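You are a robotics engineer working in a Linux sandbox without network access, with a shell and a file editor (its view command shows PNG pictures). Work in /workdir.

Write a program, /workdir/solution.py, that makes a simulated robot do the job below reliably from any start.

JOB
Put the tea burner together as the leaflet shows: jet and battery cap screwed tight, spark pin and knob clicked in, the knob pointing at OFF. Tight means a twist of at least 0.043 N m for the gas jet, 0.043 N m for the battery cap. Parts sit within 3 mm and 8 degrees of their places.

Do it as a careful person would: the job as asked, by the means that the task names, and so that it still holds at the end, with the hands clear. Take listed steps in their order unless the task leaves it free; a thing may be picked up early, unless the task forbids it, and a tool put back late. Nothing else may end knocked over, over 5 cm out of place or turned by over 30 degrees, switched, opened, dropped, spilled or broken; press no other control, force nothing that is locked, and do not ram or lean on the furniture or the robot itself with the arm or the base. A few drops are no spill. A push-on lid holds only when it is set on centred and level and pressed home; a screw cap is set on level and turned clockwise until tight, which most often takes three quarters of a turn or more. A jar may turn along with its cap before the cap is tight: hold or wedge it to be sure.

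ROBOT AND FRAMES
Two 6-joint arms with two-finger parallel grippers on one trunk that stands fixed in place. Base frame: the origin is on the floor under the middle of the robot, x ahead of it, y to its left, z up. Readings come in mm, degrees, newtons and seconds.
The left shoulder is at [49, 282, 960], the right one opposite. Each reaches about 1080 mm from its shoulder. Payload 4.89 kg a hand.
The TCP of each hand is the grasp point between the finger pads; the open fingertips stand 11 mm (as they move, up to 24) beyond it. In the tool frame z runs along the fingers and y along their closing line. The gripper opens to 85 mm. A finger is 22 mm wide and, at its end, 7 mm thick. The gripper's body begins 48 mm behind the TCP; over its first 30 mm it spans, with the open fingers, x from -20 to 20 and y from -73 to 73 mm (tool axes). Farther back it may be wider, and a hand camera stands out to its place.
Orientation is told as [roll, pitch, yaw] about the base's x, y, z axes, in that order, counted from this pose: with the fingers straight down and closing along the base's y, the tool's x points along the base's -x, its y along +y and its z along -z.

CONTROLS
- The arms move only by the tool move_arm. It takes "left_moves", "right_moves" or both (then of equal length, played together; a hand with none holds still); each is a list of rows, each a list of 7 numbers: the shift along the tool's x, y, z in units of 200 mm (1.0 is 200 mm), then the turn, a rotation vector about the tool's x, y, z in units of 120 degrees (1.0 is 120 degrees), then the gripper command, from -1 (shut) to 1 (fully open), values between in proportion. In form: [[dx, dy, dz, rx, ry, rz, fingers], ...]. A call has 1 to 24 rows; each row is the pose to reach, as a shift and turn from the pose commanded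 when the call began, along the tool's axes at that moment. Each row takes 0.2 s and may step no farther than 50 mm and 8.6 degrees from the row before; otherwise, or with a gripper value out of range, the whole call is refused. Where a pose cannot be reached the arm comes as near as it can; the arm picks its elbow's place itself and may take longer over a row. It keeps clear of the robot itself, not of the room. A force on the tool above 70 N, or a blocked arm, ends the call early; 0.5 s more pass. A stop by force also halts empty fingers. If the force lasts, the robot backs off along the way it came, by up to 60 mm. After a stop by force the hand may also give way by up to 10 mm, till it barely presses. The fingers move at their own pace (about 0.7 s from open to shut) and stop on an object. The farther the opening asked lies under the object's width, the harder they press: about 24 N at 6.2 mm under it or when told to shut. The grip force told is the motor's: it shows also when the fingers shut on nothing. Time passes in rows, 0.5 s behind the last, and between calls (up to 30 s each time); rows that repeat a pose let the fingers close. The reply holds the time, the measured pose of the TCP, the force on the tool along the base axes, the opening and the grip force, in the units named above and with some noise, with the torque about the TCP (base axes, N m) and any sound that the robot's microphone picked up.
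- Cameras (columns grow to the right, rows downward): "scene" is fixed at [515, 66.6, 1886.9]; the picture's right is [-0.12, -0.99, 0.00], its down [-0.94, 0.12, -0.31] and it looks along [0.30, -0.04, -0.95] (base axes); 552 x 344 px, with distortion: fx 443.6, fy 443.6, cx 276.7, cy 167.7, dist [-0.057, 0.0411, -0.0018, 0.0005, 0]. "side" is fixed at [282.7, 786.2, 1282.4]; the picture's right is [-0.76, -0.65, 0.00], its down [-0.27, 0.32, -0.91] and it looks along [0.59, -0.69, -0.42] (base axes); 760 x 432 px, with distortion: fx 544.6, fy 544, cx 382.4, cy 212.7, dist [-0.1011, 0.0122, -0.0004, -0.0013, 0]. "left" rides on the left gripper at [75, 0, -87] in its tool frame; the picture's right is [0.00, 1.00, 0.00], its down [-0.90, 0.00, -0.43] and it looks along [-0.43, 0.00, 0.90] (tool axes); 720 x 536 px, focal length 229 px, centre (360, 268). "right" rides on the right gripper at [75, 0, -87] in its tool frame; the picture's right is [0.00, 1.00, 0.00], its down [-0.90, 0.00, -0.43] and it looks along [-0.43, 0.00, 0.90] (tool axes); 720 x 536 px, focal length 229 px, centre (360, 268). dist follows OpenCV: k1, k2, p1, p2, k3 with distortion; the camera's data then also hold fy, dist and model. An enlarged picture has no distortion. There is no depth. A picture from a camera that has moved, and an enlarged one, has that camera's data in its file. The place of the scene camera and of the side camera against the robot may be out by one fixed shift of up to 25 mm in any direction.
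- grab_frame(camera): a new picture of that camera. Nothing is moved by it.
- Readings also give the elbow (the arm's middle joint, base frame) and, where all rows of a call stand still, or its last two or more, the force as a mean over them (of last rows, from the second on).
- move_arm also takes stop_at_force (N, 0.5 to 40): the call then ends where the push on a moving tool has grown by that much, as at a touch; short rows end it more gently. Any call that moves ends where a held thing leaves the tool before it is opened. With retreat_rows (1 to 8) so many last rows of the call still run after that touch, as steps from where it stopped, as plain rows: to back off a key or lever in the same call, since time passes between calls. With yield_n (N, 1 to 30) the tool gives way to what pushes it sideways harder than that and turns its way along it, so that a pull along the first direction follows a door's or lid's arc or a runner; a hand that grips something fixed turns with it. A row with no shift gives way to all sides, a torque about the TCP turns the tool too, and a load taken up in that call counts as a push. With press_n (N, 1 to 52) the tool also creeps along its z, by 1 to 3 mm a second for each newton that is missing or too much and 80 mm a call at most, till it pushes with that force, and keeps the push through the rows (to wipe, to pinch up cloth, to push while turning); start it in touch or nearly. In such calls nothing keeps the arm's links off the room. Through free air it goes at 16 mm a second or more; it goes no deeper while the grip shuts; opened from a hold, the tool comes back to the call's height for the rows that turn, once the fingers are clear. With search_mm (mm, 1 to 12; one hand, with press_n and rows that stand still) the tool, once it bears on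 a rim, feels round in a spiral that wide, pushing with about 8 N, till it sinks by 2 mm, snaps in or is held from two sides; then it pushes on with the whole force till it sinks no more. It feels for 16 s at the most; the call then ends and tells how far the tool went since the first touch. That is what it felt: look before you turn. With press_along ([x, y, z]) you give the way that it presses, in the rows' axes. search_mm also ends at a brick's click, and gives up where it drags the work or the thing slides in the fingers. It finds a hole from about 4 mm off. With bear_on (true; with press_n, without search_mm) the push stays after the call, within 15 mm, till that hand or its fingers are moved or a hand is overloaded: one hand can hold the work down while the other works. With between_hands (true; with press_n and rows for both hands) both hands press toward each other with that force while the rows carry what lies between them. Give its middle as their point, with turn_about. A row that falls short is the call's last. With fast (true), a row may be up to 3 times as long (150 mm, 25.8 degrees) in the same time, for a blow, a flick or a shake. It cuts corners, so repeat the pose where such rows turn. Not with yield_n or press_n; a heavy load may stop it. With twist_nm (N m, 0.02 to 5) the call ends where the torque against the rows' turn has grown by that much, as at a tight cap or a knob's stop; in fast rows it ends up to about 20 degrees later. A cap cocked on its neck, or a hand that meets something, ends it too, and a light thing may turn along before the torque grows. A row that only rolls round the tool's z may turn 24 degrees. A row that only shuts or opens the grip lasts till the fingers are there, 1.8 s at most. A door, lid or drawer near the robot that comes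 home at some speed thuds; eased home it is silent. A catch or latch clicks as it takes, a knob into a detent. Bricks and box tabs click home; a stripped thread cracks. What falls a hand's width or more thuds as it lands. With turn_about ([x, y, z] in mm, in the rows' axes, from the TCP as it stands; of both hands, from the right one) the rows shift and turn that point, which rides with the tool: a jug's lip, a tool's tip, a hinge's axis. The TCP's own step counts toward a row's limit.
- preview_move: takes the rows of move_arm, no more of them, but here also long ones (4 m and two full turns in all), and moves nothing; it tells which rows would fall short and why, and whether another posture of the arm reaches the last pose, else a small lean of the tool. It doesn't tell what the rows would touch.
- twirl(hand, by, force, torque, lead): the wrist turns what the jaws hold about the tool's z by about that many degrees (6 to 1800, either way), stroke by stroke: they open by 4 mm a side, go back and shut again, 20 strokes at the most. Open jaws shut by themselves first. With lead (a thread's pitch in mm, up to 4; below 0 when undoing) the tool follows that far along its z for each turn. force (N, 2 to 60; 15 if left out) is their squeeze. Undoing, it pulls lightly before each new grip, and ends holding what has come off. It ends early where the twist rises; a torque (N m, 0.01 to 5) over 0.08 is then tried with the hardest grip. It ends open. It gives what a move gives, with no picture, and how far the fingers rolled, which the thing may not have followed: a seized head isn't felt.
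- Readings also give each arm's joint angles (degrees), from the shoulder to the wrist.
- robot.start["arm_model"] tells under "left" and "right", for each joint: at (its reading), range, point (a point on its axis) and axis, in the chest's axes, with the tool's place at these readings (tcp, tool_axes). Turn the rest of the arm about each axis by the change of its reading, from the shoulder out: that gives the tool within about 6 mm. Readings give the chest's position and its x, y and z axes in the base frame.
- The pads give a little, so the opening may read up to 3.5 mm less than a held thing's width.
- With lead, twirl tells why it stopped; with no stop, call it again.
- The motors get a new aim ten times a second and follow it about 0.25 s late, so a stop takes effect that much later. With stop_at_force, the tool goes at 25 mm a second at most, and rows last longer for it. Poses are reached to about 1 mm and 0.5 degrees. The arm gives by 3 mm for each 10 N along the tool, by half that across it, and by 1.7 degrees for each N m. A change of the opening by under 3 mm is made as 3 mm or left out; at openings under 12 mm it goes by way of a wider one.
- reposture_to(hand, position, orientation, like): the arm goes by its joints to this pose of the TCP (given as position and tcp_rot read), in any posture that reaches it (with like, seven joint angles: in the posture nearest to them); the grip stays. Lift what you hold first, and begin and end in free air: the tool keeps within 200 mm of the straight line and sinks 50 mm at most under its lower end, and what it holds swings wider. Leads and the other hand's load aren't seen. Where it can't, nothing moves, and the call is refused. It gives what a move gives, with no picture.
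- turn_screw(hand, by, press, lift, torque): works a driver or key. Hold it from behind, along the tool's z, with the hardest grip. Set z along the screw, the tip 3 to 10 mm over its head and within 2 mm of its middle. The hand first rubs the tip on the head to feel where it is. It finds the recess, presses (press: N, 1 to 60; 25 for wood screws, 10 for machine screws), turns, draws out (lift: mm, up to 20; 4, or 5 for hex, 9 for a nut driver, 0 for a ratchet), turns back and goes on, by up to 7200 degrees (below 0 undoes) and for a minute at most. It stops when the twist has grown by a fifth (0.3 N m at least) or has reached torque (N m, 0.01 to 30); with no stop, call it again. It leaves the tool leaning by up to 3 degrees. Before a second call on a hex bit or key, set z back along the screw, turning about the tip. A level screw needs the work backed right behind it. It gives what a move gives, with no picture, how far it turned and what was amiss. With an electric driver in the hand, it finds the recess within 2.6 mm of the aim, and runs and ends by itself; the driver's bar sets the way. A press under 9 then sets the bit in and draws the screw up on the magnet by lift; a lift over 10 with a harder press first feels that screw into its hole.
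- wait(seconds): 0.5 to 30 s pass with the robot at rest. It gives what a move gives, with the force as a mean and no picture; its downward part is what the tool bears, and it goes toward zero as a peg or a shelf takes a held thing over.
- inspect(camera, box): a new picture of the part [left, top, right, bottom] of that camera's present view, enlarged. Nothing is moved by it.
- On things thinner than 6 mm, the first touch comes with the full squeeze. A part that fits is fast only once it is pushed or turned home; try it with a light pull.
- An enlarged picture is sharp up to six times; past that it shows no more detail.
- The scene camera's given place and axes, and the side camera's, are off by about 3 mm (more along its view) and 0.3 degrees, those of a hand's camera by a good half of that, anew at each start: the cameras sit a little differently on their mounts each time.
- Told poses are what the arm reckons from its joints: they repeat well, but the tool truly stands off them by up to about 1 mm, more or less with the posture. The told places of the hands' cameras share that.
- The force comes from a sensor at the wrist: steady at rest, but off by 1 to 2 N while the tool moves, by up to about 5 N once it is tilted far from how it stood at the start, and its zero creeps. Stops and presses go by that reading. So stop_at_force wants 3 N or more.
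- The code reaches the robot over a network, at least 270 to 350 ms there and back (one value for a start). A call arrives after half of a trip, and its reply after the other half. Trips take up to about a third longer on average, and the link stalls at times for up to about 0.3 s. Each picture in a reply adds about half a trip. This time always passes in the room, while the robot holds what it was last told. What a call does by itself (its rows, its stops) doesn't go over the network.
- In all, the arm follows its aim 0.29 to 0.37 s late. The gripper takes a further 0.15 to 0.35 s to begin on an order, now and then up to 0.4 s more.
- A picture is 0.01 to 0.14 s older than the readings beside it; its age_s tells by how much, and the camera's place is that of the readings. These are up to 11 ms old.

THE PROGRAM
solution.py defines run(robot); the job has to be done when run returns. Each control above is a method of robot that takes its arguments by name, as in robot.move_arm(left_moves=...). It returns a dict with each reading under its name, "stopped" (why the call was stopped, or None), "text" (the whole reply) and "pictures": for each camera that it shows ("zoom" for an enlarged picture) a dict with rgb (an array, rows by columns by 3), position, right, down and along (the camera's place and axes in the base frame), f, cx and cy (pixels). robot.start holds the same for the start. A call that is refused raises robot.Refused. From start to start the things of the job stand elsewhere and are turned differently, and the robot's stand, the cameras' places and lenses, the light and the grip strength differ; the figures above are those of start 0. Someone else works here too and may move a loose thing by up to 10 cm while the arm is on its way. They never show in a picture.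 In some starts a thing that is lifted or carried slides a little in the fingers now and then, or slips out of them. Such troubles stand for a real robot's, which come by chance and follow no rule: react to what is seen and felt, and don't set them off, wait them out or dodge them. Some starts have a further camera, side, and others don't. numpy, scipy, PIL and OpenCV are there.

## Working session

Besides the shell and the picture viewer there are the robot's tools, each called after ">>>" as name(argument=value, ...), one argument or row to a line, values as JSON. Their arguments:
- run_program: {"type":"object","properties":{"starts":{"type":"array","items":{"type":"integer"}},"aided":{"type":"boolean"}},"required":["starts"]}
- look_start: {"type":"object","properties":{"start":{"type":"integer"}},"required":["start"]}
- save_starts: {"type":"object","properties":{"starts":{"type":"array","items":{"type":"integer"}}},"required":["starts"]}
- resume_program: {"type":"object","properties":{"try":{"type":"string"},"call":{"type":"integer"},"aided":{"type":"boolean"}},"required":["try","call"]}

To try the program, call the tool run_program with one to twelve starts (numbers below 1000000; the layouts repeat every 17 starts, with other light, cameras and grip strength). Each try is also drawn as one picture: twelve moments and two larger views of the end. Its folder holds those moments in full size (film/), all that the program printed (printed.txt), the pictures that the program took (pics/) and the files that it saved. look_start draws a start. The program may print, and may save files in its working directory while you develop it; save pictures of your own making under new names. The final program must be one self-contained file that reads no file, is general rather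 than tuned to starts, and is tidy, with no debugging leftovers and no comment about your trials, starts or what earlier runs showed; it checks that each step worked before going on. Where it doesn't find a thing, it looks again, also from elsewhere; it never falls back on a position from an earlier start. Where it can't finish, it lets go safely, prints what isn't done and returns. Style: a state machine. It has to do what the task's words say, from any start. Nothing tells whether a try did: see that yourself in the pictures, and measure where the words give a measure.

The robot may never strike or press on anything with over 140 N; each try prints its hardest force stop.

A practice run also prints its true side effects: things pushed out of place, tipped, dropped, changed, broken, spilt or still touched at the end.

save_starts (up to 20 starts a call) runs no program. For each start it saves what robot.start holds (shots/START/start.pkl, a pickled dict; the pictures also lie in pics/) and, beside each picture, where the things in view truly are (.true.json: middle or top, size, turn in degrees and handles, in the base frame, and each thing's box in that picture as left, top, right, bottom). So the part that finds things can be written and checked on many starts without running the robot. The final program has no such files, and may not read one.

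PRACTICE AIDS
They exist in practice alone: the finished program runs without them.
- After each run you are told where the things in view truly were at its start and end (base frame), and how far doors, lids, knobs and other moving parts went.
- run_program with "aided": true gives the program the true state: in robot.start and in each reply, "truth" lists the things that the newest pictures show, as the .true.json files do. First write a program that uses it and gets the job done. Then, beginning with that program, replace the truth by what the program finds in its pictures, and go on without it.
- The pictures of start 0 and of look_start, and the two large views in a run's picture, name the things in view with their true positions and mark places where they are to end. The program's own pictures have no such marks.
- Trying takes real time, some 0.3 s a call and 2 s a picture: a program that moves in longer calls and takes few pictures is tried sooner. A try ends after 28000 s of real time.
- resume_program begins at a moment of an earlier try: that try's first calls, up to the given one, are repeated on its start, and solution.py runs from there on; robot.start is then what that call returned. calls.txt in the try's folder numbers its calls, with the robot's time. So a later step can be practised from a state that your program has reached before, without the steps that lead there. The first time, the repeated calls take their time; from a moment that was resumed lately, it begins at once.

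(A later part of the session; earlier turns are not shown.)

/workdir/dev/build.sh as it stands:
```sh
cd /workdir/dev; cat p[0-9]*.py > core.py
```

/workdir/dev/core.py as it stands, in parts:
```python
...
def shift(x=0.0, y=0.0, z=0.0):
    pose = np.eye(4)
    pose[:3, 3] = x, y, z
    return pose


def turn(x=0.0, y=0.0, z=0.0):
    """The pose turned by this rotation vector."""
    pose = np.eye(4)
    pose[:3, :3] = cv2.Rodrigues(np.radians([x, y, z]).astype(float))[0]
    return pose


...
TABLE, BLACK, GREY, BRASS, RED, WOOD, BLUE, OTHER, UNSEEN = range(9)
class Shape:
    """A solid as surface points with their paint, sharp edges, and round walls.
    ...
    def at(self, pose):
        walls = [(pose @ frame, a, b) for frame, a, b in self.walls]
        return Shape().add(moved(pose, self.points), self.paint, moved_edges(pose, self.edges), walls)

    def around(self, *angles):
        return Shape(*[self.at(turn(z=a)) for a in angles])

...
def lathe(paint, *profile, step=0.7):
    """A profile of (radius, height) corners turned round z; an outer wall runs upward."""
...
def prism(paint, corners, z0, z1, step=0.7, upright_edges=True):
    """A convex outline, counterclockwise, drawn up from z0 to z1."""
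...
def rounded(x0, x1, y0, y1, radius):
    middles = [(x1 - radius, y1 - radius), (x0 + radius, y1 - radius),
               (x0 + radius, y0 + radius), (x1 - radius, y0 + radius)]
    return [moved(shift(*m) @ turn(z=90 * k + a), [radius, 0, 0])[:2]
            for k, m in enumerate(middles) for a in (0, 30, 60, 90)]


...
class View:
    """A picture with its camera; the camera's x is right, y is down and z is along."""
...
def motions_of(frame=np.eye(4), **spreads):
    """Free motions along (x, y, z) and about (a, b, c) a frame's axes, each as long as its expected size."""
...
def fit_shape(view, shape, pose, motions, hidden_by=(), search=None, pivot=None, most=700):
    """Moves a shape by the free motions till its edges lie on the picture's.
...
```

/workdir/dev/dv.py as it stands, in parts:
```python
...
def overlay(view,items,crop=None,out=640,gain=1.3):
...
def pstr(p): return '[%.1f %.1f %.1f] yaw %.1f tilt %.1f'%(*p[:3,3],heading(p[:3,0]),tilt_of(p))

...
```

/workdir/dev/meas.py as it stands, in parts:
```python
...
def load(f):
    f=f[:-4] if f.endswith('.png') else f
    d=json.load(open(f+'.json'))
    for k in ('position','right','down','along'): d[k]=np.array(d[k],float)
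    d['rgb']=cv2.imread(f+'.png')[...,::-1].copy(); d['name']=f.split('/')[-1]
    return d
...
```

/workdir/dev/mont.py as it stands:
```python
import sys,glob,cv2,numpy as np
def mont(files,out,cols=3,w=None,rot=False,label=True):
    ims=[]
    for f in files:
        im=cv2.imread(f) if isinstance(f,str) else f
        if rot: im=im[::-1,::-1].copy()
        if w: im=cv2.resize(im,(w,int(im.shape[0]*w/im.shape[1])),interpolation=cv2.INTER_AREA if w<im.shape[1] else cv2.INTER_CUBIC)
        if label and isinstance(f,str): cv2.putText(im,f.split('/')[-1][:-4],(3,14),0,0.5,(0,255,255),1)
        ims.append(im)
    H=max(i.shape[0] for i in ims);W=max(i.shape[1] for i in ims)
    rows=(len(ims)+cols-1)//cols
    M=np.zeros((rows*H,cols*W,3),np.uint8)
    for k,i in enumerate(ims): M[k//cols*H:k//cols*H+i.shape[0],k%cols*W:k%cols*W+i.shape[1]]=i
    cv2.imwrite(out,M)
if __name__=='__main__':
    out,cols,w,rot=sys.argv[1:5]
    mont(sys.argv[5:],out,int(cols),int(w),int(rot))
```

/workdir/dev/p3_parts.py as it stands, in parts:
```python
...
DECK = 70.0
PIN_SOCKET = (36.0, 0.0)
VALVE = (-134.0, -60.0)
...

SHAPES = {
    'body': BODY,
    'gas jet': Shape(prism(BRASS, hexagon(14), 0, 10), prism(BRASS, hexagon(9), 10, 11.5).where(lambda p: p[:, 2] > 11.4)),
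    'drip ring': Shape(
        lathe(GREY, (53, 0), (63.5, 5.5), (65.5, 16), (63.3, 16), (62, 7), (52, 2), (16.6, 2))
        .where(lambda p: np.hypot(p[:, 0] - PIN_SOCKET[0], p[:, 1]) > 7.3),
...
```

View /tmp/b.png

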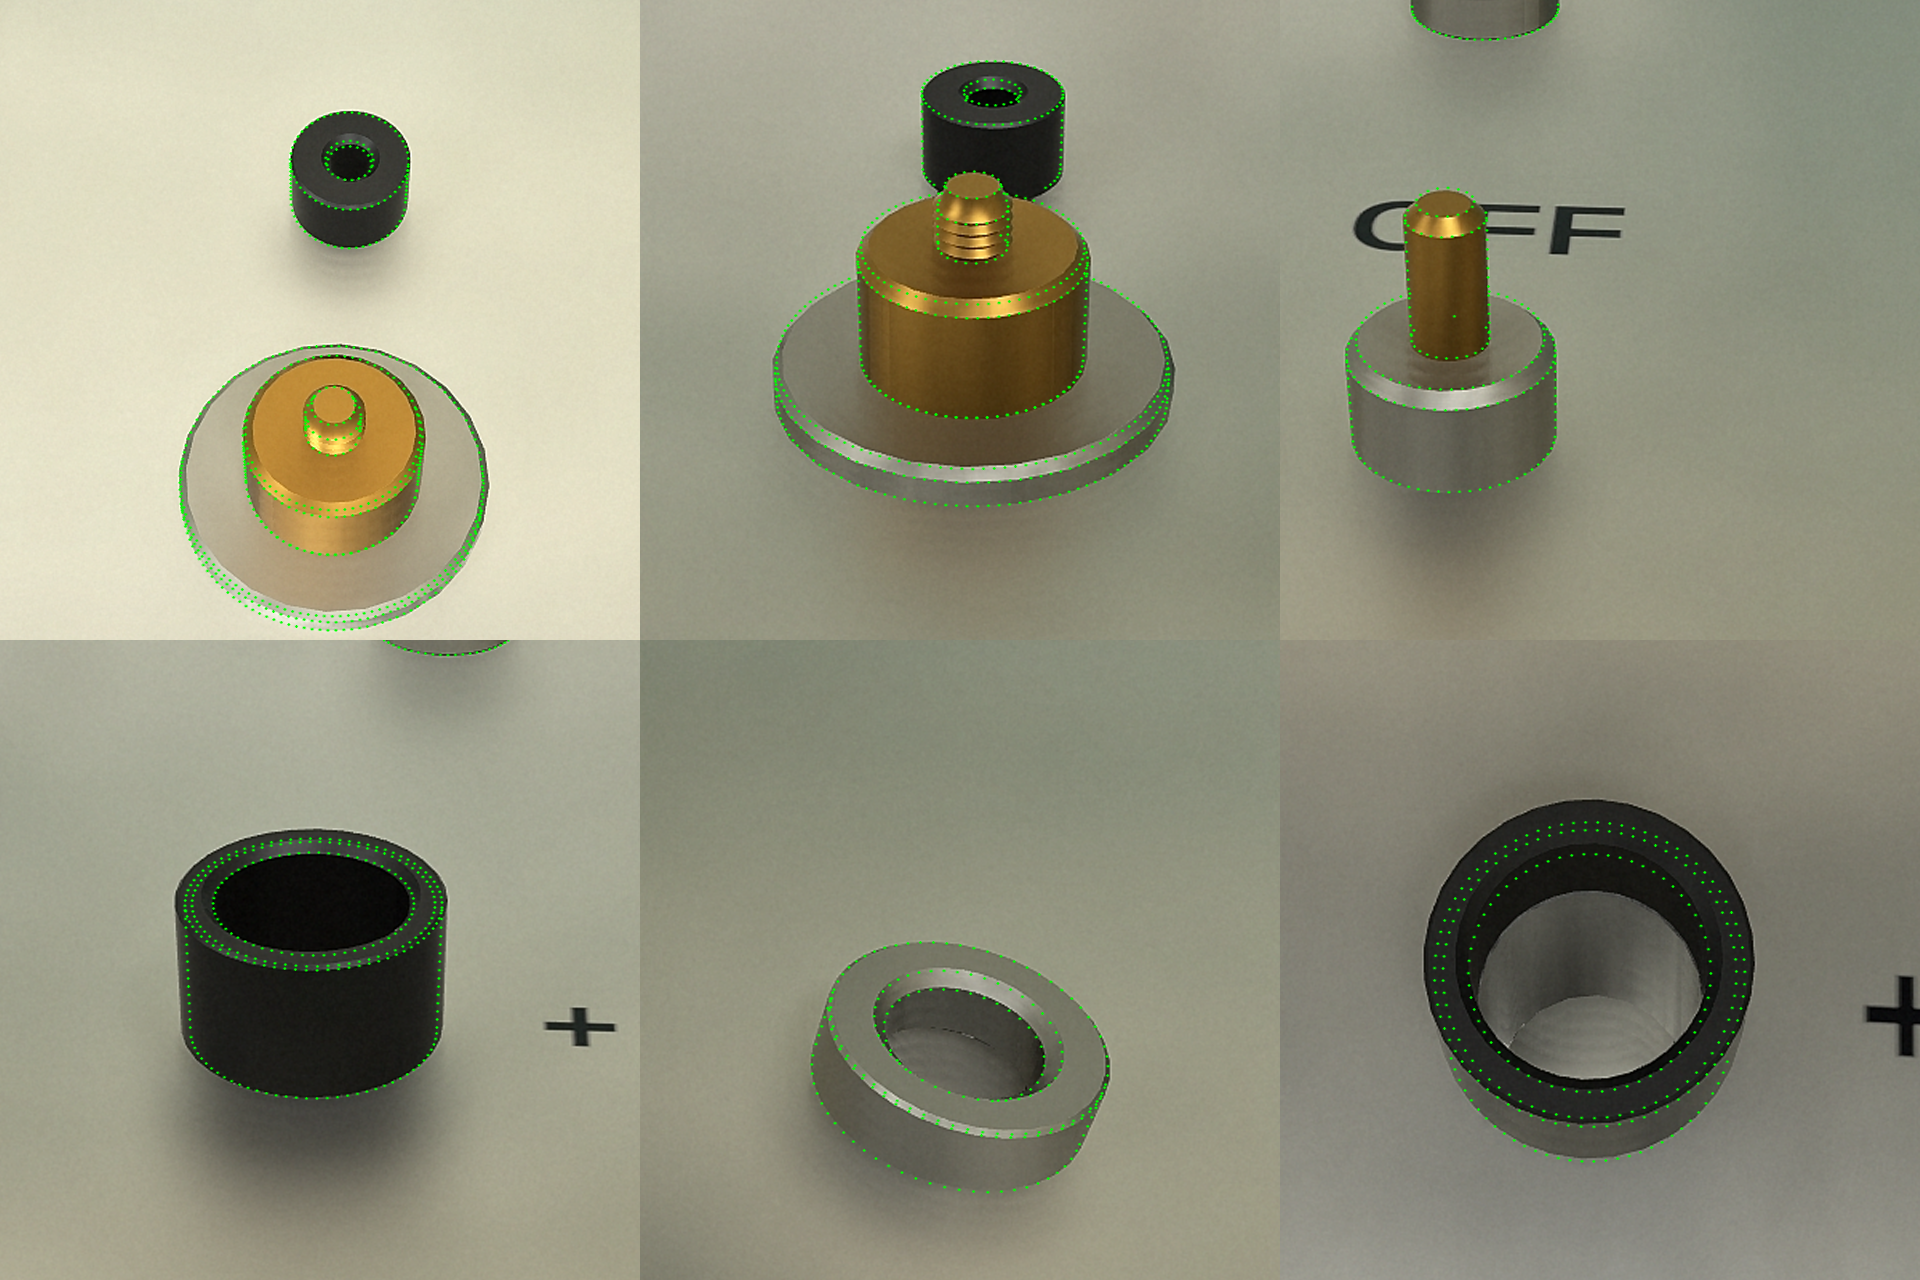

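```bash
cd /workdir/dev; python - <<'EOF'
s=open('p3_parts.py').read()
a=s.index("VALVE = "); b=s.index("SHAPES = {")
s=s[:a]+'''VALVE = (-133.0, -60.0)
BATTERY_TUBE = (-133.0, 65.0)
DIAGONALS = (45, 135, 225, 315)

BODY = Shape(
    prism(GREY, rounded(-169.3, 100.7, -115, 115, 12.5), 8, DECK, 1.4, upright_edges=False),
    Shape(
        lathe(GREY, (15.9, 0), (15.9, 2.2), (15.1, 3), (9, 3)),
        lathe(BRASS, (9, 3), (9, 12.2), (8.2, 13), (2.8, 13), (2.8, 16.5), (2, 18.3), (0, 18.3)),
        lathe(BLACK, (6.5, 0.6), (6.5, 8.3), (3.2, 8.3), (2.3, 7.4)).at(shift(*PIN_SOCKET)),
        lathe(GREY, (7.8, 0), (7.8, 4.8), (5.3, 4.9), (4.4, 4)).at(shift(78)).around(*DIAGONALS),
        lathe(GREY, (8, 0), (8, 7.3), (7.1, 8.3), (3, 8.3)).at(shift(*VALVE)),
        lathe(BRASS, (3, 8.3), (3, 19), (2.1, 20.2), (0, 20.2)).at(shift(*VALVE)),
        lathe(BLACK, (10.5, 0), (10.5, 12), (8.8, 12), (7.8, 11), (7.8, 0)).at(shift(*BATTERY_TUBE)),
    ).at(shift(z=DECK)))

'''+s[b:]
open('p3_parts.py','w').write(s)
EOF
cat > t7.py <<'EOF'
from dv import *
np.set_printoptions(suppress=True,linewidth=200)
def z(n):
    v=View(load('/workdir/runs/004_start0/pics/%03d_zoom'%n)); return v
jobs=[('drip ring',[16],853,-374,-81),('burner cup',[22,25],955,-142,0),('flame ring',[28,31],819,-124,0),('burner cap',[34,37],850,-230,0),('knob collar',[40,43],706,-282,0),('gas jet',[46,49],763,-181,-120),
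('pan support',[54,56],1040,400,1),('trivet',[60,62],858,390,-70),('gas knob',[66,68],900,252,82),('battery cap',[72,74],845,197,0),('block',[84,86],743,254,-11),('battery',[92],700,120,0),('spark pin',[78,80],754,219,161)]
ims=[]
for n,ids,x,y,a in jobs:
    for i in ids:
        v=z(i); p=shift(x,y,740)@turn(z=a)
        if n=='spark pin': p=shift(x,y,745)@turn(z=a)@turn(y=90)@shift(z=-19.5)
        t=time.time()
        q,s=fit_shape(v,SHAPES[n],p,motions_of(x=6,y=6,c=8,z=1.5),search=3)
        print(n,i,pstr(q),round(s,2),round(time.time()-t,2))
        ims.append(overlay(v,[(SHAPES[n],q)],out=480))
mont(ims[:12],'/tmp/a.png',4);mont(ims[12:],'/tmp/b.png',4)
EOF
python t7.py
```

```text
drip ring 16 [855.8 -374.7 738.3] yaw -80.6 tilt 0.0 0.73 0.09
burner cup 22 [956.7 -143.1 740.3] yaw -0.0 tilt 0.0 0.71 0.05
burner cup 25 [961.1 -142.0 737.6] yaw -0.0 tilt 0.0 0.53 0.06
flame ring 28 [821.4 -124.7 741.6] yaw -0.0 tilt 0.0 0.79 0.05
flame ring 31 [821.2 -124.7 741.1] yaw -0.0 tilt 0.0 0.75 0.05
burner cap 34 [852.5 -231.5 740.1] yaw -0.0 tilt 0.0 0.83 0.02
burner cap 37 [853.0 -231.6 740.2] yaw -0.0 tilt 0.0 0.8 0.02
knob collar 40 [709.3 -282.4 739.4] yaw -0.0 tilt 0.0 0.76 0.03
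knob collar 43 [710.3 -282.4 739.4] yaw 0.0 tilt 0.0 0.74 0.02
gas jet 46 [764.5 -182.1 742.0] yaw -120.3 tilt 0.0 0.78 0.01
gas jet 49 [763.2 -182.6 742.2] yaw -120.5 tilt 0.0 0.71 0.01
pan support 54 [1038.8 399.4 743.2] yaw 0.5 tilt 0.0 0.54 0.07
pan support 56 [1038.9 399.3 741.9] yaw 0.4 tilt 0.0 0.5 0.06
trivet 60 [859.2 389.3 740.6] yaw -70.6 tilt 0.0 0.64 0.06
trivet 62 [858.2 389.3 740.2] yaw -70.6 tilt 0.0 0.57 0.06
gas knob 66 [901.3 251.7 737.5] yaw 81.8 tilt 0.0 0.76 0.02
gas knob 68 [902.7 251.4 738.0] yaw 80.7 tilt 0.0 0.74 0.03
battery cap 72 [846.0 195.8 738.3] yaw -0.0 tilt 0.0 0.82 0.02
battery cap 74 [847.4 195.6 738.6] yaw -0.0 tilt 0.0 0.87 0.02
block 84 [744.5 253.6 740.1] yaw -10.7 tilt 0.0 0.98 0.05
block 86 [744.1 253.3 739.9] yaw -10.6 tilt 0.0 0.82 0.06
battery 92 [702.5 118.6 738.6] yaw -0.0 tilt 0.0 0.9 0.02
spark pin 78 [773.6 211.8 745.1] yaw 161.1 tilt 90.0 0.81 0.01
spark pin 80 [772.8 211.6 745.3] yaw 161.1 tilt 90.0 0.89 0.01
```

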